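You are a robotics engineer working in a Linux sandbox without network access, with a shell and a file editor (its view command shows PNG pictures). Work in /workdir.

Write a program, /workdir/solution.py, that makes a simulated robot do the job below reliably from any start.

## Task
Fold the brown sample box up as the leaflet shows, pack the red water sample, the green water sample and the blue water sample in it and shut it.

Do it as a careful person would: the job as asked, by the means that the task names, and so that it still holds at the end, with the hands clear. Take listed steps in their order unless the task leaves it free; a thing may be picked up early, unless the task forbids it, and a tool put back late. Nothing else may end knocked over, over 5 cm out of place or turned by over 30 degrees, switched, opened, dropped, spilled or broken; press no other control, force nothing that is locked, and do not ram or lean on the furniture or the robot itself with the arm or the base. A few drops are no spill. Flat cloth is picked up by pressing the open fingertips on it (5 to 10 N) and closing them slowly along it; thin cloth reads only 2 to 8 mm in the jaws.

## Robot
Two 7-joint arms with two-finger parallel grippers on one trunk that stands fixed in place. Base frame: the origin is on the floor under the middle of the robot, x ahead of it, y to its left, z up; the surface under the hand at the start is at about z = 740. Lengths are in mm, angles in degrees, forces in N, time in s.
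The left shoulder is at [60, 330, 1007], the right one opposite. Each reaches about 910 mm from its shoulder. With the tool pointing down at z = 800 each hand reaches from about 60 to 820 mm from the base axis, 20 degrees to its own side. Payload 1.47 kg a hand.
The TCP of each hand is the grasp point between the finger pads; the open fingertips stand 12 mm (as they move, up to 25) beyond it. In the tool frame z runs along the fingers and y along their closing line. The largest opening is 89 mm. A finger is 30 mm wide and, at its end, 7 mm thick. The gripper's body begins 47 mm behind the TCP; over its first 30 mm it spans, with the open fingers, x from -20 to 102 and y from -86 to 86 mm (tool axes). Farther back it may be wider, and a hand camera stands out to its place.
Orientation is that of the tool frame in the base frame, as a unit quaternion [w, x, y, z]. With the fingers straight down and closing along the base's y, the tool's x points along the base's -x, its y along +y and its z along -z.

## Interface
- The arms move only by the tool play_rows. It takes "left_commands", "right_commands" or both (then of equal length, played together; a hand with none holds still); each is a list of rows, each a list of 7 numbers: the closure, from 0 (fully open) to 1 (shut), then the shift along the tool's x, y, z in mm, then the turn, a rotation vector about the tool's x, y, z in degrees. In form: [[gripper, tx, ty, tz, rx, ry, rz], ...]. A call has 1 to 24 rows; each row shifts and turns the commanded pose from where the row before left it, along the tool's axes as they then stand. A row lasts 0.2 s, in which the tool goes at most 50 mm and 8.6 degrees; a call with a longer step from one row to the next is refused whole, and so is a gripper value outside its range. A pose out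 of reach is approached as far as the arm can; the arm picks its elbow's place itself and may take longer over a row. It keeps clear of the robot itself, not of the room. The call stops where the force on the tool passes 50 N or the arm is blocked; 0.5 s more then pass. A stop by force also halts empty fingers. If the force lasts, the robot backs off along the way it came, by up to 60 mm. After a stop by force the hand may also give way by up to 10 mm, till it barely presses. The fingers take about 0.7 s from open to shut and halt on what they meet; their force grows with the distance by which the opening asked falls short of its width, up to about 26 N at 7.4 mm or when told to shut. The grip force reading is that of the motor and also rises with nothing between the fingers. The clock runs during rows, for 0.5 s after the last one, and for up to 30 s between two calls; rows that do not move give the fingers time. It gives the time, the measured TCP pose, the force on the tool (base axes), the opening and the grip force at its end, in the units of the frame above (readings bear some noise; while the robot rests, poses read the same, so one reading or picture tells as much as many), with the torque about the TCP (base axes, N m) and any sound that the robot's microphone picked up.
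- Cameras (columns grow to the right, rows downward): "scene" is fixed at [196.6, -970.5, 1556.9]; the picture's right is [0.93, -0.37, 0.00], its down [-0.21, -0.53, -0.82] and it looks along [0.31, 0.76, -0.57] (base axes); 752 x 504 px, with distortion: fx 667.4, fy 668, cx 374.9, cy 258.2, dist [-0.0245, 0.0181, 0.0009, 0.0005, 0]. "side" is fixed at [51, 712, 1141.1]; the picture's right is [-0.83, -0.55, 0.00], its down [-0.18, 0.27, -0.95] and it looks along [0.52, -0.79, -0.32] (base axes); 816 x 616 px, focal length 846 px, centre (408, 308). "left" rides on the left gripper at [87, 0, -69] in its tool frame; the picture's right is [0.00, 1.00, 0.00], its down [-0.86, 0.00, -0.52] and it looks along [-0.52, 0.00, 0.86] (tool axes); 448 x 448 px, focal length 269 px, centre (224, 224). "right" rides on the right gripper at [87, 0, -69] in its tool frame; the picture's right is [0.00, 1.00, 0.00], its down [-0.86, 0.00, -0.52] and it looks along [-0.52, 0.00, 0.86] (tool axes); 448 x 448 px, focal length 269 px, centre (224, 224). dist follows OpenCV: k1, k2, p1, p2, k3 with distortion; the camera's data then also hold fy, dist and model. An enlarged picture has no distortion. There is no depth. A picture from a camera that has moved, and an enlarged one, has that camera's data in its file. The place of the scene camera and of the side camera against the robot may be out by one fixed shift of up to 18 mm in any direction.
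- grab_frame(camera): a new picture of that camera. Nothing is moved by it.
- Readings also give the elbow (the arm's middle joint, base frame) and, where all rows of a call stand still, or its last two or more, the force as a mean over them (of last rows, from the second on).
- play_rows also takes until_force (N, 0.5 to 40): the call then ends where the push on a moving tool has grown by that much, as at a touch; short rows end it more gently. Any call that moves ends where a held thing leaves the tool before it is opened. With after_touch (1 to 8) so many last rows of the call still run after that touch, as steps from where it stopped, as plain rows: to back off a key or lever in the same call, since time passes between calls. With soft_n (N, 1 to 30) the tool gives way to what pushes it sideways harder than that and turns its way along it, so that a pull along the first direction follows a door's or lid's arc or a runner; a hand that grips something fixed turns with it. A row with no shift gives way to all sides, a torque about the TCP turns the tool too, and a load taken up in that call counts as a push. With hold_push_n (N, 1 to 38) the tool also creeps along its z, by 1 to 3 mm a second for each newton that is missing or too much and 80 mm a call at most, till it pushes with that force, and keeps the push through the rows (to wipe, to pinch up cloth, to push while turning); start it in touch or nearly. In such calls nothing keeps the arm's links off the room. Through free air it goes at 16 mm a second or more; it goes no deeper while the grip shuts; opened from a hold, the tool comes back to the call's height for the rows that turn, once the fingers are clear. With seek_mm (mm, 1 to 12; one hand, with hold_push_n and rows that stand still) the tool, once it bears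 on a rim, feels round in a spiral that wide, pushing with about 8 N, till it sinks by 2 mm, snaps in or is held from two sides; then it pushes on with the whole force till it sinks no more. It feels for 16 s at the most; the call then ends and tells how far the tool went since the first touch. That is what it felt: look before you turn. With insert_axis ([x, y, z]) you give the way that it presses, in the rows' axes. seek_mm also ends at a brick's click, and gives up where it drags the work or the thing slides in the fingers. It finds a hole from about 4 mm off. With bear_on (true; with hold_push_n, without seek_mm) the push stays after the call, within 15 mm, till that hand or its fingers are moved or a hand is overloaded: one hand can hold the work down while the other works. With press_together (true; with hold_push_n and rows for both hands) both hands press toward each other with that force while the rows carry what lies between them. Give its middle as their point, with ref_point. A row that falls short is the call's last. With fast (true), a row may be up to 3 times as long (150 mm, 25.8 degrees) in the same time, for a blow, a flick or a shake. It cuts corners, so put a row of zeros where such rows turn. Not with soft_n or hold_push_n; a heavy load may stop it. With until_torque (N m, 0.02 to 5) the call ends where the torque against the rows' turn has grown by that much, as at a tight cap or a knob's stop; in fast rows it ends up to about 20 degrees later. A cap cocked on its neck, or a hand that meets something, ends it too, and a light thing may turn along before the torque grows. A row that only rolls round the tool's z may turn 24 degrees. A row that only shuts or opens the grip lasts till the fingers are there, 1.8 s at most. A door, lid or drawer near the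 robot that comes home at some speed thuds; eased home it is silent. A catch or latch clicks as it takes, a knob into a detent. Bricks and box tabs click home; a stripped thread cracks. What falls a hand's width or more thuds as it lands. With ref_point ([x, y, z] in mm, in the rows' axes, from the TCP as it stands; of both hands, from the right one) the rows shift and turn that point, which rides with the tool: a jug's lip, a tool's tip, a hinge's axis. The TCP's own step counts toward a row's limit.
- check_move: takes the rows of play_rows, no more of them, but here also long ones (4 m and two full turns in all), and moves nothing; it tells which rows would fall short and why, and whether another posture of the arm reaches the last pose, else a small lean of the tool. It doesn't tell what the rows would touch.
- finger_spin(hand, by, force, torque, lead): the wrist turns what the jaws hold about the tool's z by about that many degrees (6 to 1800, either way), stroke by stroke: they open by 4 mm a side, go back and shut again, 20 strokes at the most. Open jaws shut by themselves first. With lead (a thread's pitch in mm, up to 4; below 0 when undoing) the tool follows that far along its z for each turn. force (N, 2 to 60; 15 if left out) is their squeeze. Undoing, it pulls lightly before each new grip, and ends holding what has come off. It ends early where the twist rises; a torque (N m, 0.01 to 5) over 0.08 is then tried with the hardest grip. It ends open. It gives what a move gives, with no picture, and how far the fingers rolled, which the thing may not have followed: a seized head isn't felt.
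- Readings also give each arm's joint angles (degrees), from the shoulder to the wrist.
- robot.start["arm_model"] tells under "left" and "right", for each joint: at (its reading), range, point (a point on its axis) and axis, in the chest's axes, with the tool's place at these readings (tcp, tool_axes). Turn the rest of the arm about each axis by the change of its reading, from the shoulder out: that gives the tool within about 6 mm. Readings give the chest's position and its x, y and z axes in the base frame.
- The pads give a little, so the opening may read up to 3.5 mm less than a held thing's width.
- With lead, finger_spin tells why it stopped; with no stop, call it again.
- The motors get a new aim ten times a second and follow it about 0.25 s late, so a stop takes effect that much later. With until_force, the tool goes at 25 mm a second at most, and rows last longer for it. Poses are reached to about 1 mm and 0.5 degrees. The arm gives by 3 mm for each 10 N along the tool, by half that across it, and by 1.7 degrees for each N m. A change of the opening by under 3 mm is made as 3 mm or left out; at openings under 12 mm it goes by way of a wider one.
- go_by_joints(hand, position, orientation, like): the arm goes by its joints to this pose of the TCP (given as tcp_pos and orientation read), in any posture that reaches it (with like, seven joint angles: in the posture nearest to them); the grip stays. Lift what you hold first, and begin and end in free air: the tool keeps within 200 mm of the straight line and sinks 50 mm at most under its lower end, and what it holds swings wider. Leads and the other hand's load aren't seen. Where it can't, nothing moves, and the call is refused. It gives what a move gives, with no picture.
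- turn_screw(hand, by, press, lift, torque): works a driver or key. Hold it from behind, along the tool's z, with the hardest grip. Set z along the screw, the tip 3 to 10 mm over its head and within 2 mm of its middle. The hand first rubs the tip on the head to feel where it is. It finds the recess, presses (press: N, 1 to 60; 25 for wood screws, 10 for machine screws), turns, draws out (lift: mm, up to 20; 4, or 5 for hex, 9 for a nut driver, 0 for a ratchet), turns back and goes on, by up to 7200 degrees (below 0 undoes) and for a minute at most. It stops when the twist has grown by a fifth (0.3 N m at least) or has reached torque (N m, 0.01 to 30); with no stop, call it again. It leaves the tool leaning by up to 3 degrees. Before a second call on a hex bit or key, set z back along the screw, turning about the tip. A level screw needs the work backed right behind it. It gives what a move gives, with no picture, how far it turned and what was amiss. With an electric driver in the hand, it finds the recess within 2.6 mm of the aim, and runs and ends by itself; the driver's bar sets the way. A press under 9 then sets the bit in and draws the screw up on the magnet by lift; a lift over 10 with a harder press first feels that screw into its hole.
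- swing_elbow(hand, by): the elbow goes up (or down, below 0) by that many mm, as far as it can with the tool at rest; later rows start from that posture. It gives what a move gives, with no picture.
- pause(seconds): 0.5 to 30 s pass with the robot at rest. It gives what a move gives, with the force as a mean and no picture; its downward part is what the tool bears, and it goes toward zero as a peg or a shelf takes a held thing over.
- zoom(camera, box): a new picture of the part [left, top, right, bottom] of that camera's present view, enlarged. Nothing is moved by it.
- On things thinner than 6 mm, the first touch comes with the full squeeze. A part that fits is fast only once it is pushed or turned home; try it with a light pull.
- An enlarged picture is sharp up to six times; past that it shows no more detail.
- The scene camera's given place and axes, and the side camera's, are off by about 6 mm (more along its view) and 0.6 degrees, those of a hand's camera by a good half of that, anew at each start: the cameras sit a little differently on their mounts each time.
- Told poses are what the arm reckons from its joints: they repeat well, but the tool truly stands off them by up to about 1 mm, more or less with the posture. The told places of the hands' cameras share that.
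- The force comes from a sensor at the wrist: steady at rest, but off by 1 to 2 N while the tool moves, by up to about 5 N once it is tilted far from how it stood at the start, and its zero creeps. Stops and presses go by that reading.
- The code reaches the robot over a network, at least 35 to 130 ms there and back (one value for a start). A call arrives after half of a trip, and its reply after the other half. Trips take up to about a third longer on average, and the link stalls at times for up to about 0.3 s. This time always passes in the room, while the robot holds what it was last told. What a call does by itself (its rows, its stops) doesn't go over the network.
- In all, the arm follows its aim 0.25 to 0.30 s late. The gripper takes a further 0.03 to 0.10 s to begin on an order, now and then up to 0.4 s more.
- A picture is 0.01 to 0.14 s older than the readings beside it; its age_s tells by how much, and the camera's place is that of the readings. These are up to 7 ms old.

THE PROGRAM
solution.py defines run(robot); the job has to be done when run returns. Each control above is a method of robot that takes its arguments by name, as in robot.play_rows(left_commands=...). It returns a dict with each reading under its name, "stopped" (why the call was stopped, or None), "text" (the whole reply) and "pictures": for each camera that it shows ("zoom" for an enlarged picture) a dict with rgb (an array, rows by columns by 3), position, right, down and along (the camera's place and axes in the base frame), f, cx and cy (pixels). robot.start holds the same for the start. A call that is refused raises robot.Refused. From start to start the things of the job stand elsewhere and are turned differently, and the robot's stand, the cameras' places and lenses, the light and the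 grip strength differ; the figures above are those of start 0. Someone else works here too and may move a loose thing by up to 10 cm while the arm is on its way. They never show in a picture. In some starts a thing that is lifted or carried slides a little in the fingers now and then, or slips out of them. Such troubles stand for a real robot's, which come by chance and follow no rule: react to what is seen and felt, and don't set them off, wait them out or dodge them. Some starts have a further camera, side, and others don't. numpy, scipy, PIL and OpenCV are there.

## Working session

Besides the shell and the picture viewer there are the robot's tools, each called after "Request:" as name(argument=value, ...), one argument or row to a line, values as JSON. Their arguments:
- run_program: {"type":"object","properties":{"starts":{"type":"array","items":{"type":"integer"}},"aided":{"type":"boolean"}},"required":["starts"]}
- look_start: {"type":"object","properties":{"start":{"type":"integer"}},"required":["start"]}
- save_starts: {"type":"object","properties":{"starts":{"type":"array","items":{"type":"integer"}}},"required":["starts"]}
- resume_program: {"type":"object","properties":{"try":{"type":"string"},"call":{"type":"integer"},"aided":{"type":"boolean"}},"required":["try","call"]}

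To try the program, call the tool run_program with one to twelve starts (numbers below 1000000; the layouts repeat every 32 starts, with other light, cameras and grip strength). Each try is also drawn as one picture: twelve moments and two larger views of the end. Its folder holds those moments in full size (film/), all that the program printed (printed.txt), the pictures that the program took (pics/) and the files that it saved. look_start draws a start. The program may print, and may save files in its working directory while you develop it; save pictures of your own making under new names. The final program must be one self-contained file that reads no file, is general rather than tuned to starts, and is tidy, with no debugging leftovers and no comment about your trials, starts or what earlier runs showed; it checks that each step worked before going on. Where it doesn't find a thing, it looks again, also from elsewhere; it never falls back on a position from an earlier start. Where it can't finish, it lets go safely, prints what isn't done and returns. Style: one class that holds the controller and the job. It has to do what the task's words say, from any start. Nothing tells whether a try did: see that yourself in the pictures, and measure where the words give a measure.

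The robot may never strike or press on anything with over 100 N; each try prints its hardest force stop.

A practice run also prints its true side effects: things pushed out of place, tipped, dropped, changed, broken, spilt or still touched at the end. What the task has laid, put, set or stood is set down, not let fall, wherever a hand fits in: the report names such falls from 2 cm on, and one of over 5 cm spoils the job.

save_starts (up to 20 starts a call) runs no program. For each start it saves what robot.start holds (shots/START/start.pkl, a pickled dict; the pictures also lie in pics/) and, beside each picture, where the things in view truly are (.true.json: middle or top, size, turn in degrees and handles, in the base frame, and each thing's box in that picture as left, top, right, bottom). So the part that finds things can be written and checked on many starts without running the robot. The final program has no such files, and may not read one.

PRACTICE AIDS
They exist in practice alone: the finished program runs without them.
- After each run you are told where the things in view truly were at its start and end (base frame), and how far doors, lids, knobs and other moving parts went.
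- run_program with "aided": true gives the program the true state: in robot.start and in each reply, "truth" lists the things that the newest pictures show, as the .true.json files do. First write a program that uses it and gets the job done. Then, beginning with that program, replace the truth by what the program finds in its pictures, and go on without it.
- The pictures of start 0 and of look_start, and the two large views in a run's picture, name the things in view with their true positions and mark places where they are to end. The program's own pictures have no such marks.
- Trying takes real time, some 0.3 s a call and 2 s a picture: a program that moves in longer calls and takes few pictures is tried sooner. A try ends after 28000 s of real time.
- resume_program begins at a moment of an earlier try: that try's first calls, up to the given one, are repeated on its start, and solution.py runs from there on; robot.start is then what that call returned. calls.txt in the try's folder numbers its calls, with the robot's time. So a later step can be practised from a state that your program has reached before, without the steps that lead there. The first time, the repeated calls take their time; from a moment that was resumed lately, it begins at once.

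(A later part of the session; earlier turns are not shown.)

View /tmp/m.png

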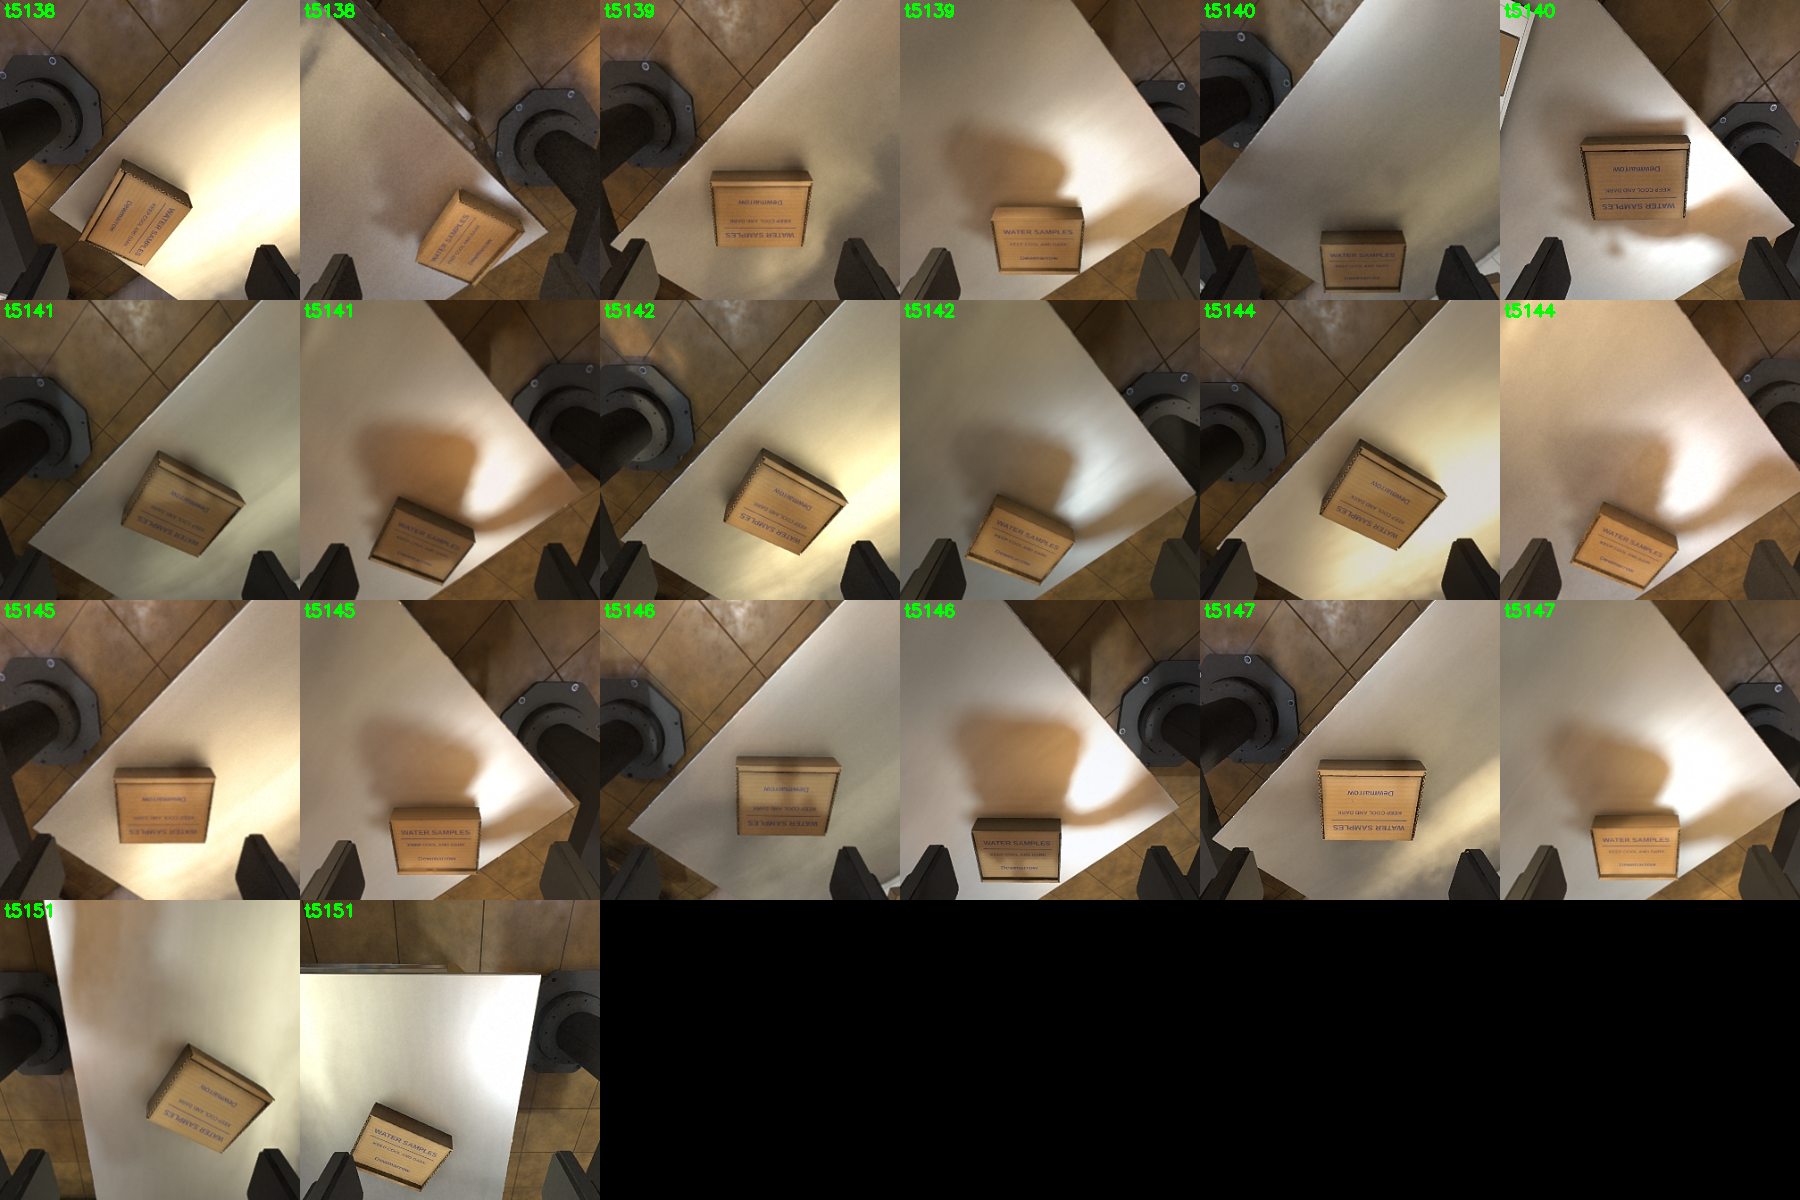

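Request:
run_program(
  starts=[640000,640035,640071,640106,640140,640173,640206,640239,640272,640305,640343,640356],
  aided=false,
)

```text
start 640000: the program ran to its end; ended at 804 s after 429 calls; force stops 0; side effects: none; picture: runs/077_start640000/film.png
truly, at the start (base frame, mm): brown sample box middle [572.0, -10.0, 741.0], turned 75.0 degrees; red water sample middle [366.0, -174.0, 754.0], turned -80.0 degrees; brown sample box inside top [570.0, -9.0, 743.0], turned 75.0 degrees; green water sample middle [629.0, -211.0, 754.0], turned 148.0 degrees; blue water sample middle [462.0, 234.0, 754.0], turned 169.0 degrees; brown sample box right lid wing middle [428.0, 126.0, 741.0], turned to 0.0 degrees (shut 90.0, open 0.0); brown sample box right back ear middle [514.0, 113.0, 741.0], turned to 0.0 degrees (shut 90.0, open 0.0); brown sample box left back ear middle [461.0, -86.0, 741.0], turned to 0.0 degrees (shut 90.0, open 0.0); brown sample box lid middle [407.0, 35.0, 741.0], turned to -0.0 degrees (shut 90.0, open 0.0); brown sample box left lid wing middle [380.0, -54.0, 741.0], turned to 0.0 degrees (shut 90.0, open 0.0); brown sample box back wall middle [487.0, 13.0, 741.0], turned to -0.0 degrees (shut 90.0, open 0.0); brown sample box lid flap middle [331.0, 56.0, 741.0], turned to 0.0 degrees (shut 90.0, open 0.0); brown sample box left side middle [545.0, -109.0, 741.0], turned to 0.0 degrees (shut 90.0, open 0.0); brown sample box right side middle [599.0, 90.0, 741.0], turned to 0.0 degrees (shut 90.0, open 0.0); brown sample box left front ear middle [632.0, -133.0, 741.0], turned to -0.0 degrees (shut 90.0, open 0.0); brown sample box right front ear middle [686.0, 66.0, 741.0], turned to -0.0 degrees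 (shut 90.0, open 0.0)
truly, at the end (base frame, mm): brown sample box middle [488.0, -68.0, 741.0], turned 32.0 degrees; red water sample middle [446.0, -89.0, 757.0], turned -59.0 degrees; brown sample box inside top [487.0, -66.0, 743.0], turned 32.0 degrees; green water sample middle [482.0, -66.0, 757.0], turned 123.0 degrees; blue water sample middle [524.0, -40.0, 757.0], turned 122.0 degrees; brown sample box left front ear middle [475.0, -150.0, 763.0], turned to 89.6 degrees (shut 90.0, open 0.0); brown sample box left side middle [418.0, -111.0, 763.0], turned to 90.3 degrees (shut 90.0, open 0.0); brown sample box left lid wing middle [420.0, -104.0, 765.0], turned to 92.3 degrees (shut 90.0, open 0.0); brown sample box wall top middle [521.0, -122.0, 785.0], turned to 84.4 degrees (shut 90.0, open 0.0); brown sample box front wall middle [523.0, -125.0, 763.0], turned to 89.3 degrees (shut 90.0, open 0.0); brown sample box inner wall middle [519.0, -119.0, 764.0], turned to 94.6 degrees (shut 90.0, open 0.0); brown sample box lid flap middle [517.0, -115.0, 761.0], turned to 83.8 degrees (shut 90.0, open 0.0)
truly, parts that move: brown sample box right lid wing turns from 90 (shut) to 0 (open) degrees: 0 at the start, 0 to 160.2 on the way, 90 at the end; brown sample box right back ear turns from 90 (shut) to 0 (open) degrees: 0 at the start, -24.9 to 161.6 on the way, 89.5 at the end; brown sample box left back ear turns from 90 (shut) to 0 (open) degrees: 0 at the start, -51.1 to 158.1 on the way, 89.4 at the end; brown sample box lid turns from 90 (shut) to 0 (open) degrees: -0 at the start, -0.3 to 95.7 on the way, 95.7 at the end; brown sample box left lid wing turns from 90 (shut) to 0 (open) degrees: 0 at the start, 0 to 156.3 on the way, 92.3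 at the end; brown sample box back wall turns from 90 (shut) to 0 (open) degrees: -0 at the start, -1 to 90.6 on the way, 87.3 at the end; brown sample box lid flap turns from 90 (shut) to 0 (open) degrees: 0 at the start, 0 to 107.6 on the way, 83.8 at the end; brown sample box left side turns from 90 (shut) to 0 (open) degrees: 0 at the start, 0 to 152.2 on the way, 90.3 at the end
The box is folded, packed and shut.

start 640035: the program ran to its end; ended at 776 s after 422 calls; force stops 0; side effects: none; picture: runs/077_start640035/film.png
truly, at the start (base frame, mm): brown sample box middle [411.0, -29.0, 741.0], turned -90.0 degrees; red water sample middle [525.0, -215.0, 754.0], turned 37.0 degrees; brown sample box inside top [412.0, -29.0, 743.0], turned -90.0 degrees; green water sample middle [722.0, -172.0, 754.0], turned 161.0 degrees; blue water sample middle [650.0, 210.0, 754.0], turned 4.0 degrees; brown sample box left side middle [411.0, 74.0, 741.0], turned to 0.0 degrees (shut 90.0, open 0.0); brown sample box left front ear middle [320.0, 74.0, 741.0], turned to -0.0 degrees (shut 90.0, open 0.0); brown sample box right side middle [411.0, -132.0, 741.0], turned to 0.0 degrees (shut 90.0, open 0.0); brown sample box left back ear middle [498.0, 74.0, 741.0], turned to 0.0 degrees (shut 90.0, open 0.0); brown sample box right front ear middle [320.0, -132.0, 741.0], turned to -0.0 degrees (shut 90.0, open 0.0); brown sample box front wall middle [322.0, -29.0, 741.0], turned to -0.0 degrees (shut 90.0, open 0.0); brown sample box right back ear middle [498.0, -132.0, 741.0], turned to 0.0 degrees (shut 90.0, open 0.0); brown sample box wall top middle [298.0, -29.0, 741.0], turned to -0.0 degrees (shut 90.0, open 0.0);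 brown sample box inner wall middle [273.0, -29.0, 741.0], turned to -0.0 degrees (shut 90.0, open 0.0); brown sample box back wall middle [499.0, -29.0, 741.0], turned to -0.0 degrees (shut 90.0, open 0.0); brown sample box left lid wing middle [585.0, 64.0, 741.0], turned to 0.0 degrees (shut 90.0, open 0.0)
truly, at the end (base frame, mm): brown sample box middle [457.0, -62.0, 741.0], turned -31.0 degrees; red water sample middle [417.0, -32.0, 757.0], turned 61.0 degrees; brown sample box inside top [457.0, -61.0, 743.0], turned -31.0 degrees; green water sample middle [460.0, -55.0, 757.0], turned -121.0 degrees; blue water sample middle [498.0, -80.0, 757.0], turned 60.0 degrees; brown sample box wall top middle [424.0, -117.0, 784.0], turned to 91.9 degrees (shut 90.0, open 0.0); brown sample box front wall middle [422.0, -120.0, 763.0], turned to 89.3 degrees (shut 90.0, open 0.0); brown sample box right front ear middle [471.0, -144.0, 763.0], turned to 89.6 degrees (shut 90.0, open 0.0); brown sample box inner wall middle [426.0, -113.0, 763.0], turned to 87.4 degrees (shut 90.0, open 0.0); brown sample box lid flap middle [428.0, -110.0, 762.0], turned to 84.1 degrees (shut 90.0, open 0.0); brown sample box left front ear middle [378.0, -89.0, 763.0], turned to 89.6 degrees (shut 90.0, open 0.0); brown sample box lid middle [460.0, -56.0, 782.0], turned to 95.1 degrees (shut 90.0, open 0.0)
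truly, parts that move: brown sample box left side turns from 90 (shut) to 0 (open) degrees: 0 at the start, 0 to 157.5 on the way, 91 at the end; brown sample box left front ear turns from 90 (shut) to 0 (open) degrees: -0 at the start, -68.6 to 161.5 on the way, 89.6 at the end; brown sample box right side turns from 90 (shut) to 0 (open) degrees: 0 at the start, 0 to 150.1 on the way, 90.7 at the end; brown sample box left back ear turns from 90 (shut) to 0 (open) degrees: 0 at the start, -68.6 to 161.3 on the way, 89.4 at the end; brown sample box right front ear turns from 90 (shut) to 0 (open) degrees: -0 at the start, -42.8 to 161.9 on the way, 89.6 at the end; brown sample box front wall turns from 90 (shut) to 0 (open) degrees: -0 at the start, -0.2 to 90.7 on the way, 89.3 at the end; brown sample box right back ear turns from 90 (shut) to 0 (open) degrees: 0 at the start, -42.7 to 159.4 on the way, 89.4 at the end; brown sample box wall top turns from 90 (shut) to 0 (open) degrees: -0 at the start, -0 to 95 on the way, 91.9 at the end
The box is folded, packed and shut.

start 640071: the program ran to its end; ended at 788 s after 430 calls; force stops 1, the hardest at 50 N; side effects: none; picture: runs/077_start640071/film.png
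truly, at the start (base frame, mm): brown sample box middle [523.0, -67.0, 741.0], turned -142.0 degrees; red water sample middle [402.0, -214.0, 754.0], turned -57.0 degrees; brown sample box inside top [524.0, -69.0, 743.0], turned -142.0 degrees; green water sample middle [558.0, -336.0, 754.0], turned 154.0 degrees; blue water sample middle [753.0, 150.0, 754.0], turned 128.0 degrees; brown sample box right lid wing middle [558.0, -262.0, 741.0], turned to 0.0 degrees (shut 90.0, open 0.0); brown sample box left front ear middle [548.0, 67.0, 741.0], turned to -0.0 degrees (shut 90.0, open 0.0); brown sample box inner wall middle [438.0, 41.0, 741.0], turned to 0.0 degrees (shut 90.0, open 0.0); brown sample box wall top middle [453.0, 21.0, 741.0], turned to -0.0 degrees (shut 90.0, open 0.0); brown sample box front wall middle [468.0, 2.0, 741.0], turned to -0.0 degrees (shut 90.0, open 0.0); brown sample box right back ear middle [496.0, -200.0, 741.0], turned to 0.0 degrees (shut 90.0, open 0.0); brown sample box lid flap middle [678.0, -264.0, 741.0], turned to 0.0 degrees (shut 90.0, open 0.0); brown sample box lid middle [629.0, -202.0, 741.0], turned to -0.0 degrees (shut 90.0, open 0.0); brown sample box left side middle [604.0, -4.0, 741.0], turned to 0.0 degrees (shut 90.0, open 0.0); brown sample box back wall middle [578.0, -137.0, 741.0], turned to -0.0 degrees (shut 90.0, open 0.0); brown sample box right front ear middle [386.0, -60.0, 741.0], turned to -0.0 degrees (shut 90.0, open 0.0)
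truly, at the end (base frame, mm): brown sample box middle [501.0, -63.0, 741.0], turned -30.0 degrees; red water sample middle [462.0, -39.0, 757.0], turned 62.0 degrees; brown sample box inside top [502.0, -62.0, 743.0], turned -30.0 degrees; green water sample middle [501.0, -62.0, 757.0], turned 60.0 degrees; blue water sample middle [542.0, -88.0, 757.0], turned -120.0 degrees; brown sample box wall top middle [469.0, -118.0, 784.0], turned to 90.8 degrees (shut 90.0, open 0.0); brown sample box front wall middle [468.0, -121.0, 763.0], turned to 89.3 degrees (shut 90.0, open 0.0); brown sample box inner wall middle [471.0, -115.0, 763.0], turned to 88.3 degrees (shut 90.0, open 0.0); brown sample box left front ear middle [423.0, -91.0, 763.0], turned to 89.6 degrees (shut 90.0, open 0.0); brown sample box right front ear middle [516.0, -145.0, 763.0], turned to 89.6 degrees (shut 90.0, open 0.0); brown sample box lid flap middle [473.0, -111.0, 762.0], turned to 84.3 degrees (shut 90.0, open 0.0)
truly, parts that move: brown sample box right lid wing turns from 90 (shut) to 0 (open) degrees: 0 at the start, 0 to 157.7 on the way, 92.9 at the end; brown sample box left front ear turns from 90 (shut) to 0 (open) degrees: -0 at the start, -32.5 to 160.9 on the way, 89.6 at the end; brown sample box inner wall turns from 90 (shut) to 0 (open) degrees: 0 at the start, 0 to 143.7 on the way, 88.3 at the end; brown sample box wall top turns from 90 (shut) to 0 (open) degrees: -0 at the start, -0 to 91.9 on the way, 90.8 at the end; brown sample box front wall turns from 90 (shut) to 0 (open) degrees: -0 at the start, -0.1 to 91.3 on the way, 89.3 at the end; brown sample box right back ear turns from 90 (shut) to 0 (open) degrees: 0 at the start, -50.3 to 156.2 on the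 way, 89.4 at the end; brown sample box lid flap turns from 90 (shut) to 0 (open) degrees: 0 at the start, 0 to 109.1 on the way, 84.3 at the end; brown sample box lid turns from 90 (shut) to 0 (open) degrees: -0 at the start, -0.4 to 95.2 on the way, 95.2 at the end
While trying to fold the wall top: the right hand is blocked.
The box is folded, packed and shut.

start 640106: the program ran to its end; ended at 848 s after 455 calls; force stops 0; side effects: none; picture: runs/077_start640106/film.png
truly, at the start (base frame, mm): brown sample box middle [628.0, -108.0, 741.0], turned 37.0 degrees; red water sample middle [353.0, -118.0, 754.0], turned -3.0 degrees; brown sample box inside top [627.0, -107.0, 743.0], turned 37.0 degrees; green water sample middle [470.0, -232.0, 754.0], turned -81.0 degrees; blue water sample middle [793.0, 43.0, 754.0], turned 132.0 degrees; brown sample box lid flap middle [479.0, 92.0, 741.0], turned to 0.0 degrees (shut 90.0, open 0.0); brown sample box left lid wing middle [450.0, -24.0, 741.0], turned to 0.0 degrees (shut 90.0, open 0.0); brown sample box left side middle [545.0, -170.0, 741.0], turned to 0.0 degrees (shut 90.0, open 0.0); brown sample box left back ear middle [493.0, -99.0, 741.0], turned to 0.0 degrees (shut 90.0, open 0.0); brown sample box lid middle [526.0, 29.0, 741.0], turned to -0.0 degrees (shut 90.0, open 0.0); brown sample box left front ear middle [599.0, -242.0, 741.0], turned to -0.0 degrees (shut 90.0, open 0.0); brown sample box back wall middle [575.0, -37.0, 741.0], turned to -0.0 degrees (shut 90.0, open 0.0); brown sample box right lid wing middle [599.0, 87.0, 741.0], turned to 0.0 degrees (shut 90.0, open 0.0); brown sample box front wall middle [681.0, -179.0, 741.0], turned to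 -0.0 degrees (shut 90.0, open 0.0); brown sample box right back ear middle [658.0, 23.0, 741.0], turned to 0.0 degrees (shut 90.0, open 0.0); brown sample box wall top middle [695.0, -199.0, 741.0], turned to -0.0 degrees (shut 90.0, open 0.0)
truly, at the end (base frame, mm): brown sample box middle [608.0, -30.0, 741.0], turned 151.0 degrees; red water sample middle [648.0, -55.0, 757.0], turned -119.0 degrees; brown sample box inside top [608.0, -31.0, 743.0], turned 151.0 degrees; green water sample middle [607.0, -35.0, 757.0], turned -121.0 degrees; blue water sample middle [568.0, -11.0, 757.0], turned 60.0 degrees
truly, parts that move: brown sample box lid flap turns from 90 (shut) to 0 (open) degrees: 0 at the start, 0 to 105.1 on the way, 84.1 at the end; brown sample box left lid wing turns from 90 (shut) to 0 (open) degrees: 0 at the start, 0 to 158.4 on the way, 93.3 at the end; brown sample box left side turns from 90 (shut) to 0 (open) degrees: 0 at the start, 0 to 150.7 on the way, 90.8 at the end; brown sample box left back ear turns from 90 (shut) to 0 (open) degrees: 0 at the start, -45.3 to 159 on the way, 89.4 at the end; brown sample box lid turns from 90 (shut) to 0 (open) degrees: -0 at the start, -0.4 to 95.4 on the way, 95.4 at the end; brown sample box left front ear turns from 90 (shut) to 0 (open) degrees: -0 at the start, -45.4 to 159.5 on the way, 89.6 at the end; brown sample box back wall turns from 90 (shut) to 0 (open) degrees: -0 at the start, -0.6 to 90.6 on the way, 87.2 at the end; brown sample box right lid wing turns from 90 (shut) to 0 (open) degrees: 0 at the start, 0 to 156.3 on the way, 89.9 at the end
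The box is folded, packed and shut.

start 640140: the program ran to its end; ended at 806 s after 462 calls; force stops 0; side effects: none; picture: runs/077_start640140/film.png
truly, at the start (base frame, mm): brown sample box middle [543.0, 27.0, 741.0], turned -161.0 degrees; red water sample middle [411.0, -145.0, 754.0], turned -16.0 degrees; brown sample box inside top [543.0, 26.0, 743.0], turned -161.0 degrees; green water sample middle [459.0, -259.0, 754.0], turned 128.0 degrees; blue water sample middle [768.0, 43.0, 754.0], turned -104.0 degrees; brown sample box right front ear middle [416.0, 79.0, 741.0], turned to -0.0 degrees (shut 90.0, open 0.0); brown sample box inner wall middle [497.0, 157.0, 741.0], turned to 0.0 degrees (shut 90.0, open 0.0); brown sample box wall top middle [505.0, 134.0, 741.0], turned to -0.0 degrees (shut 90.0, open 0.0); brown sample box front wall middle [514.0, 111.0, 741.0], turned to -0.0 degrees (shut 90.0, open 0.0); brown sample box right side middle [445.0, -7.0, 741.0], turned to 0.0 degrees (shut 90.0, open 0.0); brown sample box right lid wing middle [512.0, -167.0, 741.0], turned to 0.0 degrees (shut 90.0, open 0.0); brown sample box left front ear middle [610.0, 147.0, 741.0], turned to -0.0 degrees (shut 90.0, open 0.0); brown sample box right back ear middle [474.0, -89.0, 741.0], turned to 0.0 degrees (shut 90.0, open 0.0); brown sample box left side middle [640.0, 61.0, 741.0], turned to 0.0 degrees (shut 90.0, open 0.0); brown sample box back wall middle [572.0, -56.0, 741.0], turned to -0.0 degrees (shut 90.0, open 0.0); brown sample box lid middle [599.0, -134.0, 741.0], turned to -0.0 degrees (shut 90.0, open 0.0)
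truly, at the end (base frame, mm): brown sample box middle [576.0, 95.0, 741.0], turned 150.0 degrees; red water sample middle [614.0, 69.0, 757.0], turned -118.0 degrees; brown sample box inside top [575.0, 94.0, 743.0], turned 150.0 degrees; green water sample middle [575.0, 91.0, 757.0], turned -120.0 degrees; blue water sample middle [535.0, 116.0, 757.0], turned -120.0 degrees; brown sample box right side middle [505.0, 136.0, 763.0], turned to 90.4 degrees (shut 90.0, open 0.0); brown sample box right lid wing middle [507.0, 130.0, 766.0], turned to 90.0 degrees (shut 90.0, open 0.0); brown sample box right front ear middle [561.0, 177.0, 763.0], turned to 89.6 degrees (shut 90.0, open 0.0)
truly, parts that move: brown sample box right front ear turns from 90 (shut) to 0 (open) degrees: -0 at the start, -52 to 161.3 on the way, 89.6 at the end; brown sample box inner wall turns from 90 (shut) to 0 (open) degrees: 0 at the start, 0 to 148.5 on the way, 93.1 at the end; brown sample box wall top turns from 90 (shut) to 0 (open) degrees: -0 at the start, -0 to 89.2 on the way, 86 at the end; brown sample box front wall turns from 90 (shut) to 0 (open) degrees: -0 at the start, -0.2 to 91.4 on the way, 89.3 at the end; brown sample box right side turns from 90 (shut) to 0 (open) degrees: 0 at the start, 0 to 152.5 on the way, 90.4 at the end; brown sample box right lid wing turns from 90 (shut) to 0 (open) degrees: 0 at the start, 0 to 158.8 on the way, 90 at the end; brown sample box left front ear turns from 90 (shut) to 0 (open) degrees: -0 at the start, -27.9 to 158.8 on the way, 89.5 at the end; brown sample box right back ear turns from 90 (shut) to 0 (open) degrees: 0 at the start, -52 to 160.6 on the way, 89.4 at the end
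The box is folded, packed and shut.

start 640173: the program ran to its end; ended at 845 s after 453 calls; force stops 0; side effects: none; picture: runs/077_start640173/film.png
truly, at the start (base frame, mm): brown sample box middle [519.0, -51.0, 741.0], turned -146.0 degrees; red water sample middle [371.0, -173.0, 754.0], turned -65.0 degrees; brown sample box inside top [520.0, -52.0, 743.0], turned -146.0 degrees; green water sample middle [306.0, -104.0, 754.0], turned 60.0 degrees; blue water sample middle [696.0, 22.0, 754.0], turned 1.0 degrees; brown sample box right lid wing middle [540.0, -247.0, 741.0], turned to 0.0 degrees (shut 90.0, open 0.0); brown sample box right back ear middle [483.0, -181.0, 741.0], turned to 0.0 degrees (shut 90.0, open 0.0); brown sample box inner wall middle [442.0, 63.0, 741.0], turned to -0.0 degrees (shut 90.0, open 0.0); brown sample box wall top middle [456.0, 43.0, 741.0], turned to -0.0 degrees (shut 90.0, open 0.0); brown sample box front wall middle [470.0, 22.0, 741.0], turned to -0.0 degrees (shut 90.0, open 0.0); brown sample box left front ear middle [554.0, 82.0, 741.0], turned to -0.0 degrees (shut 90.0, open 0.0); brown sample box right side middle [434.0, -109.0, 741.0], turned to 0.0 degrees (shut 90.0, open 0.0); brown sample box lid middle [615.0, -193.0, 741.0], turned to -0.0 degrees (shut 90.0, open 0.0); brown sample box back wall middle [569.0, -124.0, 741.0], turned to -0.0 degrees (shut 90.0, open 0.0); brown sample box right front ear middle [383.0, -34.0, 741.0], turned to -0.0 degrees (shut 90.0, open 0.0); brown sample box lid flap middle [659.0, -258.0, 741.0], turned to 0.0 degrees (shut 90.0, open 0.0)
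truly, at the end (base frame, mm): brown sample box middle [409.0, -118.0, 741.0], turned -120.0 degrees; red water sample middle [433.0, -79.0, 757.0], turned -29.0 degrees; brown sample box inside top [411.0, -119.0, 743.0], turned -120.0 degrees; green water sample middle [415.0, -119.0, 757.0], turned -28.0 degrees; blue water sample middle [389.0, -159.0, 757.0], turned -30.0 degrees; brown sample box right side middle [369.0, -189.0, 763.0], turned to 90.8 degrees (shut 90.0, open 0.0); brown sample box right lid wing middle [376.0, -187.0, 765.0], turned to 94.6 degrees (shut 90.0, open 0.0); brown sample box right back ear middle [436.0, -199.0, 763.0], turned to 89.4 degrees (shut 90.0, open 0.0); brown sample box right front ear middle [327.0, -134.0, 763.0], turned to 89.6 degrees (shut 90.0, open 0.0); brown sample box lid middle [415.0, -122.0, 781.0], turned to 95.6 degrees (shut 90.0, open 0.0); brown sample box back wall middle [468.0, -152.0, 763.0], turned to 87.3 degrees (shut 90.0, open 0.0); brown sample box wall top middle [354.0, -87.0, 784.0], turned to 91.0 degrees (shut 90.0, open 0.0); brown sample box inner wall middle [357.0, -89.0, 763.0], turned to 88.1 degrees (shut 90.0, open 0.0); brown sample box lid flap middle [361.0, -91.0, 761.0], turned to 83.9 degrees (shut 90.0, open 0.0); brown sample box front wall middle [351.0, -85.0, 763.0], turned to 89.3 degrees (shut 90.0, open 0.0); brown sample box left back ear middle [493.0, -100.0, 763.0], turned to 89.4 degrees (shut 90.0, open 0.0)
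truly, parts that move: brown sample box right lid wing turns from 90 (shut) to 0 (open) degrees: 0 at the start, 0 to 160.1 on the way, 94.6 at the end; brown sample box right back ear turns from 90 (shut) to 0 (open) degrees: 0 at the start, -68.1 to 158.6 on the way, 89.4 at the end; brown sample box inner wall turns from 90 (shut) to 0 (open) degrees: -0 at the start, -0 to 143.3 on the way, 88.1 at the end; brown sample box wall top turns from 90 (shut) to 0 (open) degrees: -0 at the start, -0 to 93.7 on the way, 91 at the end; brown sample box front wall turns from 90 (shut) to 0 (open) degrees: -0 at the start, -0.1 to 90.7 on the way, 89.3 at the end; brown sample box left front ear turns from 90 (shut) to 0 (open) degrees: -0 at the start, -28 to 163.9 on the way, 89.6 at the end; brown sample box right side turns from 90 (shut) to 0 (open) degrees: 0 at the start, 0 to 157.3 on the way, 90.8 at the end; brown sample box lid turns from 90 (shut) to 0 (open) degrees: -0 at the start, -0.4 to 95.6 on the way, 95.6 at the end
The box is folded, packed and shut.

start 640206: the program ran to its end; ended at 862 s after 475 calls; force stops 0; side effects: none; picture: runs/077_start640206/film.png
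truly, at the start (base frame, mm): brown sample box middle [572.0, 9.0, 741.0], turned -131.0 degrees; red water sample middle [447.0, -160.0, 754.0], turned -77.0 degrees; brown sample box inside top [573.0, 7.0, 743.0], turned -131.0 degrees; green water sample middle [583.0, -257.0, 754.0], turned 167.0 degrees; blue water sample middle [669.0, 179.0, 754.0], turned 86.0 degrees; brown sample box inner wall middle [468.0, 99.0, 741.0], turned to -0.0 degrees (shut 90.0, open 0.0); brown sample box right side middle [504.0, -69.0, 741.0], turned to 0.0 degrees (shut 90.0, open 0.0); brown sample box wall top middle [486.0, 83.0, 741.0], turned to -0.0 degrees (shut 90.0, open 0.0); brown sample box right back ear middle [570.0, -127.0, 741.0], turned to 0.0 degrees (shut 90.0, open 0.0); brown sample box front wall middle [505.0, 67.0, 741.0], turned to -0.0 degrees (shut 90.0, open 0.0); brown sample box right front ear middle [436.0, -10.0, 741.0], turned to -0.0 degrees (shut 90.0, open 0.0); brown sample box left front ear middle [571.0, 146.0, 741.0], turned to -0.0 degrees (shut 90.0, open 0.0); brown sample box right lid wing middle [641.0, -176.0, 741.0], turned to 0.0 degrees (shut 90.0, open 0.0); brown sample box left side middle [639.0, 86.0, 741.0], turned to 0.0 degrees (shut 90.0, open 0.0); brown sample box back wall middle [638.0, -50.0, 741.0], turned to -0.0 degrees (shut 90.0, open 0.0); brown sample box lid middle [700.0, -104.0, 741.0], turned to -0.0 degrees (shut 90.0, open 0.0)
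truly, at the end (base frame, mm): brown sample box middle [622.0, 1.0, 741.0], turned 150.0 degrees; red water sample middle [661.0, -26.0, 757.0], turned -120.0 degrees; brown sample box inside top [622.0, 0.0, 743.0], turned 150.0 degrees; green water sample middle [621.0, -2.0, 757.0], turned 59.0 degrees; blue water sample middle [582.0, 21.0, 757.0], turned -121.0 degrees
truly, parts that move: brown sample box inner wall turns from 90 (shut) to 0 (open) degrees: -0 at the start, -0 to 143.3 on the way, 91.2 at the end; brown sample box right side turns from 90 (shut) to 0 (open) degrees: 0 at the start, 0 to 153.1 on the way, 90.4 at the end; brown sample box wall top turns from 90 (shut) to 0 (open) degrees: -0 at the start, -0 to 90.8 on the way, 87.9 at the end; brown sample box right back ear turns from 90 (shut) to 0 (open) degrees: 0 at the start, -54.3 to 159.5 on the way, 89.4 at the end; brown sample box front wall turns from 90 (shut) to 0 (open) degrees: -0 at the start, -0.1 to 91.4 on the way, 89.3 at the end; brown sample box right front ear turns from 90 (shut) to 0 (open) degrees: -0 at the start, -54.4 to 161.6 on the way, 89.6 at the end; brown sample box left front ear turns from 90 (shut) to 0 (open) degrees: -0 at the start, -27.9 to 163 on the way, 89.5 at the end; brown sample box right lid wing turns from 90 (shut) to 0 (open) degrees: 0 at the start, 0 to 159.1 on the way, 89.7 at the end
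The box is folded, packed and shut.

start 640239: the program ran to its end; ended at 812 s after 434 calls; force stops 0; side effects: none; picture: runs/077_start640239/film.png
truly, at the start (base frame, mm): brown sample box middle [498.0, -52.0, 741.0], turned -89.0 degrees; red water sample middle [441.0, -239.0, 754.0], turned -17.0 degrees; brown sample box inside top [500.0, -52.0, 743.0], turned -89.0 degrees; green water sample middle [597.0, -241.0, 754.0], turned 60.0 degrees; blue water sample middle [617.0, 221.0, 754.0], turned -66.0 degrees; brown sample box right side middle [499.0, -155.0, 741.0], turned to 0.0 degrees (shut 90.0, open 0.0); brown sample box right front ear middle [409.0, -156.0, 741.0], turned to -0.0 degrees (shut 90.0, open 0.0); brown sample box right back ear middle [587.0, -154.0, 741.0], turned to 0.0 degrees (shut 90.0, open 0.0); brown sample box front wall middle [410.0, -53.0, 741.0], turned to -0.0 degrees (shut 90.0, open 0.0); brown sample box right lid wing middle [673.0, -143.0, 741.0], turned to 0.0 degrees (shut 90.0, open 0.0); brown sample box wall top middle [385.0, -53.0, 741.0], turned to -0.0 degrees (shut 90.0, open 0.0); brown sample box left front ear middle [407.0, 50.0, 741.0], turned to -0.0 degrees (shut 90.0, open 0.0); brown sample box left side middle [497.0, 51.0, 741.0], turned to 0.0 degrees (shut 90.0, open 0.0); brown sample box back wall middle [587.0, -51.0, 741.0], turned to -0.0 degrees (shut 90.0, open 0.0); brown sample box inner wall middle [361.0, -53.0, 741.0], turned to -0.0 degrees (shut 90.0, open 0.0); brown sample box left back ear middle [585.0, 52.0, 741.0], turned to 0.0 degrees (shut 90.0, open 0.0)
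truly, at the end (base frame, mm): brown sample box middle [505.0, -124.0, 741.0], turned 0.0 degrees; red water sample middle [457.0, -119.0, 757.0], turned 91.0 degrees; brown sample box inside top [505.0, -122.0, 743.0], turned 0.0 degrees; green water sample middle [504.0, -120.0, 757.0], turned 91.0 degrees; blue water sample middle [551.0, -121.0, 757.0], turned 91.0 degrees; brown sample box left front ear middle [451.0, -188.0, 763.0], turned to 89.6 degrees (shut 90.0, open 0.0); brown sample box wall top middle [505.0, -187.0, 784.0], turned to 92.0 degrees (shut 90.0, open 0.0); brown sample box front wall middle [505.0, -191.0, 763.0], turned to 89.3 degrees (shut 90.0, open 0.0); brown sample box inner wall middle [505.0, -184.0, 763.0], turned to 87.1 degrees (shut 90.0, open 0.0); brown sample box lid flap middle [505.0, -179.0, 763.0], turned to 84.6 degrees (shut 90.0, open 0.0); brown sample box left side middle [423.0, -125.0, 763.0], turned to 90.3 degrees (shut 90.0, open 0.0); brown sample box left lid wing middle [428.0, -120.0, 766.0], turned to 89.8 degrees (shut 90.0, open 0.0); brown sample box lid middle [505.0, -117.0, 782.0], turned to 94.9 degrees (shut 90.0, open 0.0); brown sample box right front ear middle [560.0, -187.0, 763.0], turned to 89.5 degrees (shut 90.0, open 0.0)
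truly, parts that move: brown sample box right side turns from 90 (shut) to 0 (open) degrees: 0 at the start, 0 to 146.6 on the way, 89.6 at the end; brown sample box right front ear turns from 90 (shut) to 0 (open) degrees: -0 at the start, -28.3 to 160.9 on the way, 89.5 at the end; brown sample box right back ear turns from 90 (shut) to 0 (open) degrees: 0 at the start, -28.3 to 160.4 on the way, 89.3 at the end; brown sample box front wall turns from 90 (shut) to 0 (open) degrees: -0 at the start, -0.1 to 91.8 on the way, 89.3 at the end; brown sample box right lid wing turns from 90 (shut) to 0 (open) degrees: 0 at the start, 0 to 159.4 on the way, 93.7 at the end; brown sample box wall top turns from 90 (shut) to 0 (open) degrees: -0 at the start, -0 to 94.9 on the way, 92 at the end; brown sample box left front ear turns from 90 (shut) to 0 (open) degrees: -0 at the start, -60.1 to 163 on the way, 89.6 at the end; brown sample box left side turns from 90 (shut) to 0 (open) degrees: 0 at the start, 0 to 154.9 on the way, 90.3 at the end
The box is folded, packed and shut.

start 640272: the program ran to its end; ended at 719 s after 400 calls; force stops 0; side effects: none; picture: runs/077_start640272/film.png
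truly, at the start (base frame, mm): brown sample box middle [426.0, 36.0, 741.0], turned -78.0 degrees; red water sample middle [373.0, -172.0, 754.0], turned 147.0 degrees; brown sample box inside top [428.0, 36.0, 743.0], turned -78.0 degrees; green water sample middle [590.0, -173.0, 754.0], turned 108.0 degrees; blue water sample middle [371.0, 242.0, 754.0], turned -145.0 degrees; brown sample box right side middle [448.0, -65.0, 741.0], turned to 0.0 degrees (shut 90.0, open 0.0); brown sample box right front ear middle [359.0, -84.0, 741.0], turned to -0.0 degrees (shut 90.0, open 0.0); brown sample box right back ear middle [533.0, -47.0, 741.0], turned to 0.0 degrees (shut 90.0, open 0.0); brown sample box left side middle [405.0, 137.0, 741.0], turned to 0.0 degrees (shut 90.0, open 0.0); brown sample box left back ear middle [491.0, 154.0, 741.0], turned to 0.0 degrees (shut 90.0, open 0.0); brown sample box back wall middle [513.0, 54.0, 741.0], turned to -0.0 degrees (shut 90.0, open 0.0); brown sample box left front ear middle [317.0, 118.0, 741.0], turned to -0.0 degrees (shut 90.0, open 0.0); brown sample box left lid wing middle [578.0, 162.0, 741.0], turned to 0.0 degrees (shut 90.0, open 0.0); brown sample box front wall middle [340.0, 17.0, 741.0], turned to -0.0 degrees (shut 90.0, open 0.0); brown sample box lid middle [594.0, 71.0, 741.0], turned to -0.0 degrees (shut 90.0, open 0.0); brown sample box right lid wing middle [616.0, -20.0, 741.0], turned to 0.0 degrees (shut 90.0, open 0.0)
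truly, at the end (base frame, mm): brown sample box middle [398.0, 23.0, 741.0], turned -59.0 degrees; red water sample middle [374.0, 64.0, 757.0], turned -149.0 degrees; brown sample box inside top [399.0, 24.0, 743.0], turned -59.0 degrees; green water sample middle [400.0, 27.0, 757.0], turned -149.0 degrees; blue water sample middle [427.0, -13.0, 757.0], turned 32.0 degrees; brown sample box left side middle [356.0, 92.0, 763.0], turned to 91.1 degrees (shut 90.0, open 0.0); brown sample box left lid wing middle [363.0, 91.0, 766.0], turned to 94.1 degrees (shut 90.0, open 0.0); brown sample box left back ear middle [423.0, 104.0, 762.0], turned to 89.4 degrees (shut 90.0, open 0.0); brown sample box right front ear middle [372.0, -56.0, 763.0], turned to 89.6 degrees (shut 90.0, open 0.0); brown sample box left front ear middle [316.0, 36.0, 762.0], turned to 89.6 degrees (shut 90.0, open 0.0)
truly, parts that move: brown sample box right side turns from 90 (shut) to 0 (open) degrees: 0 at the start, 0 to 155.4 on the way, 90.8 at the end; brown sample box right front ear turns from 90 (shut) to 0 (open) degrees: -0 at the start, -62 to 161.2 on the way, 89.6 at the end; brown sample box right back ear turns from 90 (shut) to 0 (open) degrees: 0 at the start, -61.9 to 160.6 on the way, 89.4 at the end; brown sample box left side turns from 90 (shut) to 0 (open) degrees: 0 at the start, 0 to 156.4 on the way, 91.1 at the end; brown sample box left back ear turns from 90 (shut) to 0 (open) degrees: 0 at the start, -65 to 156.5 on the way, 89.4 at the end; brown sample box back wall turns from 90 (shut) to 0 (open) degrees: -0 at the start, -0.5 to 90.6 on the way, 87.2 at the end; brown sample box left front ear turns from 90 (shut) to 0 (open) degrees: -0 at the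 start, -65 to 161.2 on the way, 89.6 at the end; brown sample box left lid wing turns from 90 (shut) to 0 (open) degrees: 0 at the start, 0 to 159.5 on the way, 94.1 at the end
The box is folded, packed and shut.

start 640305: the program ran to its end; ended at 745 s after 419 calls; force stops 0; side effects: none; picture: runs/077_start640305/film.png
truly, at the start (base frame, mm): brown sample box middle [472.0, -42.0, 741.0], turned 98.0 degrees; red water sample middle [362.0, -226.0, 754.0], turned 26.0 degrees; brown sample box inside top [471.0, -43.0, 743.0], turned 98.0 degrees; green water sample middle [562.0, -225.0, 754.0], turned -136.0 degrees; blue water sample middle [439.0, 196.0, 754.0], turned 120.0 degrees; brown sample box right side middle [458.0, 60.0, 741.0], turned to 0.0 degrees (shut 90.0, open 0.0); brown sample box right back ear middle [371.0, 47.0, 741.0], turned to 0.0 degrees (shut 90.0, open 0.0); brown sample box right front ear middle [547.0, 72.0, 741.0], turned to -0.0 degrees (shut 90.0, open 0.0); brown sample box front wall middle [560.0, -30.0, 741.0], turned to -0.0 degrees (shut 90.0, open 0.0); brown sample box back wall middle [385.0, -55.0, 741.0], turned to -0.0 degrees (shut 90.0, open 0.0); brown sample box wall top middle [584.0, -26.0, 741.0], turned to -0.0 degrees (shut 90.0, open 0.0); brown sample box right lid wing middle [287.0, 25.0, 741.0], turned to 0.0 degrees (shut 90.0, open 0.0); brown sample box inner wall middle [609.0, -23.0, 741.0], turned to 0.0 degrees (shut 90.0, open 0.0); brown sample box left back ear middle [400.0, -157.0, 741.0], turned to 0.0 degrees (shut 90.0, open 0.0); brown sample box lid middle [303.0, -66.0, 741.0], turned to -0.0 degrees (shut 90.0, open 0.0); brown sample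 box left side middle [487.0, -144.0, 741.0], turned to 0.0 degrees (shut 90.0, open 0.0)
truly, at the end (base frame, mm): brown sample box middle [487.0, -29.0, 741.0], turned 150.0 degrees; red water sample middle [526.0, -57.0, 757.0], turned -118.0 degrees; brown sample box inside top [486.0, -30.0, 743.0], turned 150.0 degrees; green water sample middle [486.0, -30.0, 757.0], turned -121.0 degrees; blue water sample middle [446.0, -9.0, 757.0], turned 60.0 degrees; brown sample box back wall middle [453.0, -87.0, 763.0], turned to 87.2 degrees (shut 90.0, open 0.0); brown sample box left back ear middle [505.0, -112.0, 763.0], turned to 89.4 degrees (shut 90.0, open 0.0); brown sample box right back ear middle [406.0, -55.0, 763.0], turned to 89.4 degrees (shut 90.0, open 0.0)
truly, parts that move: brown sample box right side turns from 90 (shut) to 0 (open) degrees: 0 at the start, 0 to 155.4 on the way, 90.9 at the end; brown sample box right back ear turns from 90 (shut) to 0 (open) degrees: 0 at the start, -61.9 to 159 on the way, 89.4 at the end; brown sample box right front ear turns from 90 (shut) to 0 (open) degrees: -0 at the start, -61.9 to 163.8 on the way, 89.6 at the end; brown sample box front wall turns from 90 (shut) to 0 (open) degrees: -0 at the start, -0.2 to 90.8 on the way, 89.3 at the end; brown sample box back wall turns from 90 (shut) to 0 (open) degrees: -0 at the start, -1.1 to 90.6 on the way, 87.2 at the end; brown sample box wall top turns from 90 (shut) to 0 (open) degrees: -0 at the start, -0 to 88.4 on the way, 85.3 at the end; brown sample box right lid wing turns from 90 (shut) to 0 (open) degrees: 0 at the start, 0 to 159.8 on the way, 94.1 at the end; brown sample box inner wall turns from 90 (shut) to 0 (open) degrees: 0 at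 the start, 0 to 149.3 on the way, 93.9 at the end
The box is folded, packed and shut.

start 640343: the program ran to its end; ended at 778 s after 435 calls; force stops 0; side effects: none; picture: runs/077_start640343/film.png
truly, at the start (base frame, mm): brown sample box middle [351.0, -26.0, 741.0], turned -97.0 degrees; red water sample middle [399.0, -200.0, 754.0], turned -112.0 degrees; brown sample box inside top [352.0, -26.0, 743.0], turned -97.0 degrees; green water sample middle [515.0, -211.0, 754.0], turned 136.0 degrees; blue water sample middle [393.0, 228.0, 754.0], turned 174.0 degrees; brown sample box left back ear middle [450.0, 65.0, 741.0], turned to 0.0 degrees (shut 90.0, open 0.0); brown sample box left side middle [363.0, 76.0, 741.0], turned to 0.0 degrees (shut 90.0, open 0.0); brown sample box left lid wing middle [535.0, 45.0, 741.0], turned to 0.0 degrees (shut 90.0, open 0.0); brown sample box back wall middle [438.0, -37.0, 741.0], turned to -0.0 degrees (shut 90.0, open 0.0); brown sample box left front ear middle [273.0, 87.0, 741.0], turned to -0.0 degrees (shut 90.0, open 0.0); brown sample box lid middle [521.0, -47.0, 741.0], turned to -0.0 degrees (shut 90.0, open 0.0); brown sample box right back ear middle [425.0, -139.0, 741.0], turned to 0.0 degrees (shut 90.0, open 0.0); brown sample box front wall middle [263.0, -15.0, 741.0], turned to -0.0 degrees (shut 90.0, open 0.0); brown sample box lid flap middle [598.0, -56.0, 741.0], turned to 0.0 degrees (shut 90.0, open 0.0); brown sample box right lid wing middle [512.0, -140.0, 741.0], turned to 0.0 degrees (shut 90.0, open 0.0); brown sample box right side middle [338.0, -128.0, 741.0], turned to 0.0 degrees (shut 90.0, open 0.0)
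truly, at the end (base frame, mm): brown sample box middle [391.0, -66.0, 741.0], turned -32.0 degrees; red water sample middle [351.0, -39.0, 757.0], turned 60.0 degrees; brown sample box inside top [392.0, -65.0, 743.0], turned -32.0 degrees; green water sample middle [394.0, -64.0, 757.0], turned -122.0 degrees; blue water sample middle [433.0, -84.0, 757.0], turned 59.0 degrees; brown sample box wall top middle [358.0, -120.0, 784.0], turned to 91.7 degrees (shut 90.0, open 0.0); brown sample box right front ear middle [404.0, -149.0, 763.0], turned to 89.6 degrees (shut 90.0, open 0.0); brown sample box front wall middle [356.0, -123.0, 763.0], turned to 89.3 degrees (shut 90.0, open 0.0); brown sample box inner wall middle [360.0, -117.0, 763.0], turned to 87.6 degrees (shut 90.0, open 0.0); brown sample box lid flap middle [362.0, -113.0, 761.0], turned to 83.5 degrees (shut 90.0, open 0.0); brown sample box left front ear middle [312.0, -92.0, 763.0], turned to 89.6 degrees (shut 90.0, open 0.0); brown sample box right side middle [460.0, -109.0, 763.0], turned to 90.8 degrees (shut 90.0, open 0.0); brown sample box right lid wing middle [459.0, -102.0, 765.0], turned to 90.7 degrees (shut 90.0, open 0.0); brown sample box lid middle [395.0, -60.0, 781.0], turned to 95.6 degrees (shut 90.0, open 0.0)
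truly, parts that move: brown sample box left back ear turns from 90 (shut) to 0 (open) degrees: 0 at the start, -64.7 to 157.4 on the way, 89.4 at the end; brown sample box left side turns from 90 (shut) to 0 (open) degrees: 0 at the start, 0 to 156.3 on the way, 90.8 at the end; brown sample box left lid wing turns from 90 (shut) to 0 (open) degrees: 0 at the start, 0 to 161 on the way, 95 at the end; brown sample box back wall turns from 90 (shut) to 0 (open) degrees: -0 at the start, -0.8 to 90.6 on the way, 87.3 at the end; brown sample box left front ear turns from 90 (shut) to 0 (open) degrees: -0 at the start, -64.7 to 160.7 on the way, 89.6 at the end; brown sample box lid turns from 90 (shut) to 0 (open) degrees: -0 at the start, -0.5 to 95.6 on the way, 95.6 at the end; brown sample box right back ear turns from 90 (shut) to 0 (open) degrees: 0 at the start, -58 to 159.7 on the way, 89.4 at the end; brown sample box front wall turns from 90 (shut) to 0 (open) degrees: -0 at the start, -0.1 to 91.3 on the way, 89.3 at the end
The box is folded, packed and shut.

start 640356: the program ran to its end; ended at 897 s after 476 calls; force stops 0; side effects: none; picture: runs/077_start640356/film.png
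truly, at the start (base frame, mm): brown sample box middle [615.0, 80.0, 741.0], turned -142.0 degrees; red water sample middle [669.0, -204.0, 754.0], turned -5.0 degrees; brown sample box inside top [616.0, 78.0, 743.0], turned -142.0 degrees; green water sample middle [430.0, 25.0, 754.0], turned -92.0 degrees; blue water sample middle [716.0, 217.0, 754.0], turned 115.0 degrees; brown sample box inner wall middle [529.0, 187.0, 741.0], turned to 0.0 degrees (shut 90.0, open 0.0); brown sample box wall top middle [544.0, 168.0, 741.0], turned to -0.0 degrees (shut 90.0, open 0.0); brown sample box front wall middle [560.0, 149.0, 741.0], turned to -0.0 degrees (shut 90.0, open 0.0); brown sample box right front ear middle [478.0, 86.0, 741.0], turned to -0.0 degrees (shut 90.0, open 0.0); brown sample box left front ear middle [639.0, 215.0, 741.0], turned to -0.0 degrees (shut 90.0, open 0.0); brown sample box right back ear middle [589.0, -53.0, 741.0], turned to 0.0 degrees (shut 90.0, open 0.0); brown sample box right side middle [534.0, 15.0, 741.0], turned to 0.0 degrees (shut 90.0, open 0.0); brown sample box left side middle [696.0, 144.0, 741.0], turned to 0.0 degrees (shut 90.0, open 0.0); brown sample box right lid wing middle [650.0, -114.0, 741.0], turned to 0.0 degrees (shut 90.0, open 0.0); brown sample box back wall middle [670.0, 11.0, 741.0], turned to -0.0 degrees (shut 90.0, open 0.0); brown sample box lid middle [721.0, -54.0, 741.0], turned to -0.0 degrees (shut 90.0, open 0.0)
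truly, at the end (base frame, mm): brown sample box middle [629.0, -56.0, 741.0], turned 30.0 degrees; red water sample middle [588.0, -74.0, 757.0], turned -60.0 degrees; brown sample box inside top [628.0, -55.0, 743.0], turned 30.0 degrees; green water sample middle [624.0, -52.0, 757.0], turned 121.0 degrees; blue water sample middle [667.0, -27.0, 757.0], turned 119.0 degrees
truly, parts that move: brown sample box inner wall turns from 90 (shut) to 0 (open) degrees: 0 at the start, 0 to 147.5 on the way, 92.8 at the end; brown sample box wall top turns from 90 (shut) to 0 (open) degrees: -0 at the start, -0 to 88.7 on the way, 86.3 at the end; brown sample box front wall turns from 90 (shut) to 0 (open) degrees: -0 at the start, -0.1 to 91 on the way, 89.3 at the end; brown sample box right front ear turns from 90 (shut) to 0 (open) degrees: -0 at the start, -57.3 to 162.6 on the way, 89.6 at the end; brown sample box left front ear turns from 90 (shut) to 0 (open) degrees: -0 at the start, -25 to 156 on the way, 89.5 at the end; brown sample box right back ear turns from 90 (shut) to 0 (open) degrees: 0 at the start, -57.2 to 157.8 on the way, 89.4 at the end; brown sample box right side turns from 90 (shut) to 0 (open) degrees: 0 at the start, 0 to 154 on the way, 90.4 at the end; brown sample box left side turns from 90 (shut) to 0 (open) degrees: 0 at the start, 0 to 144.9 on the way, 89.8 at the end
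The box is folded, packed and shut.
```

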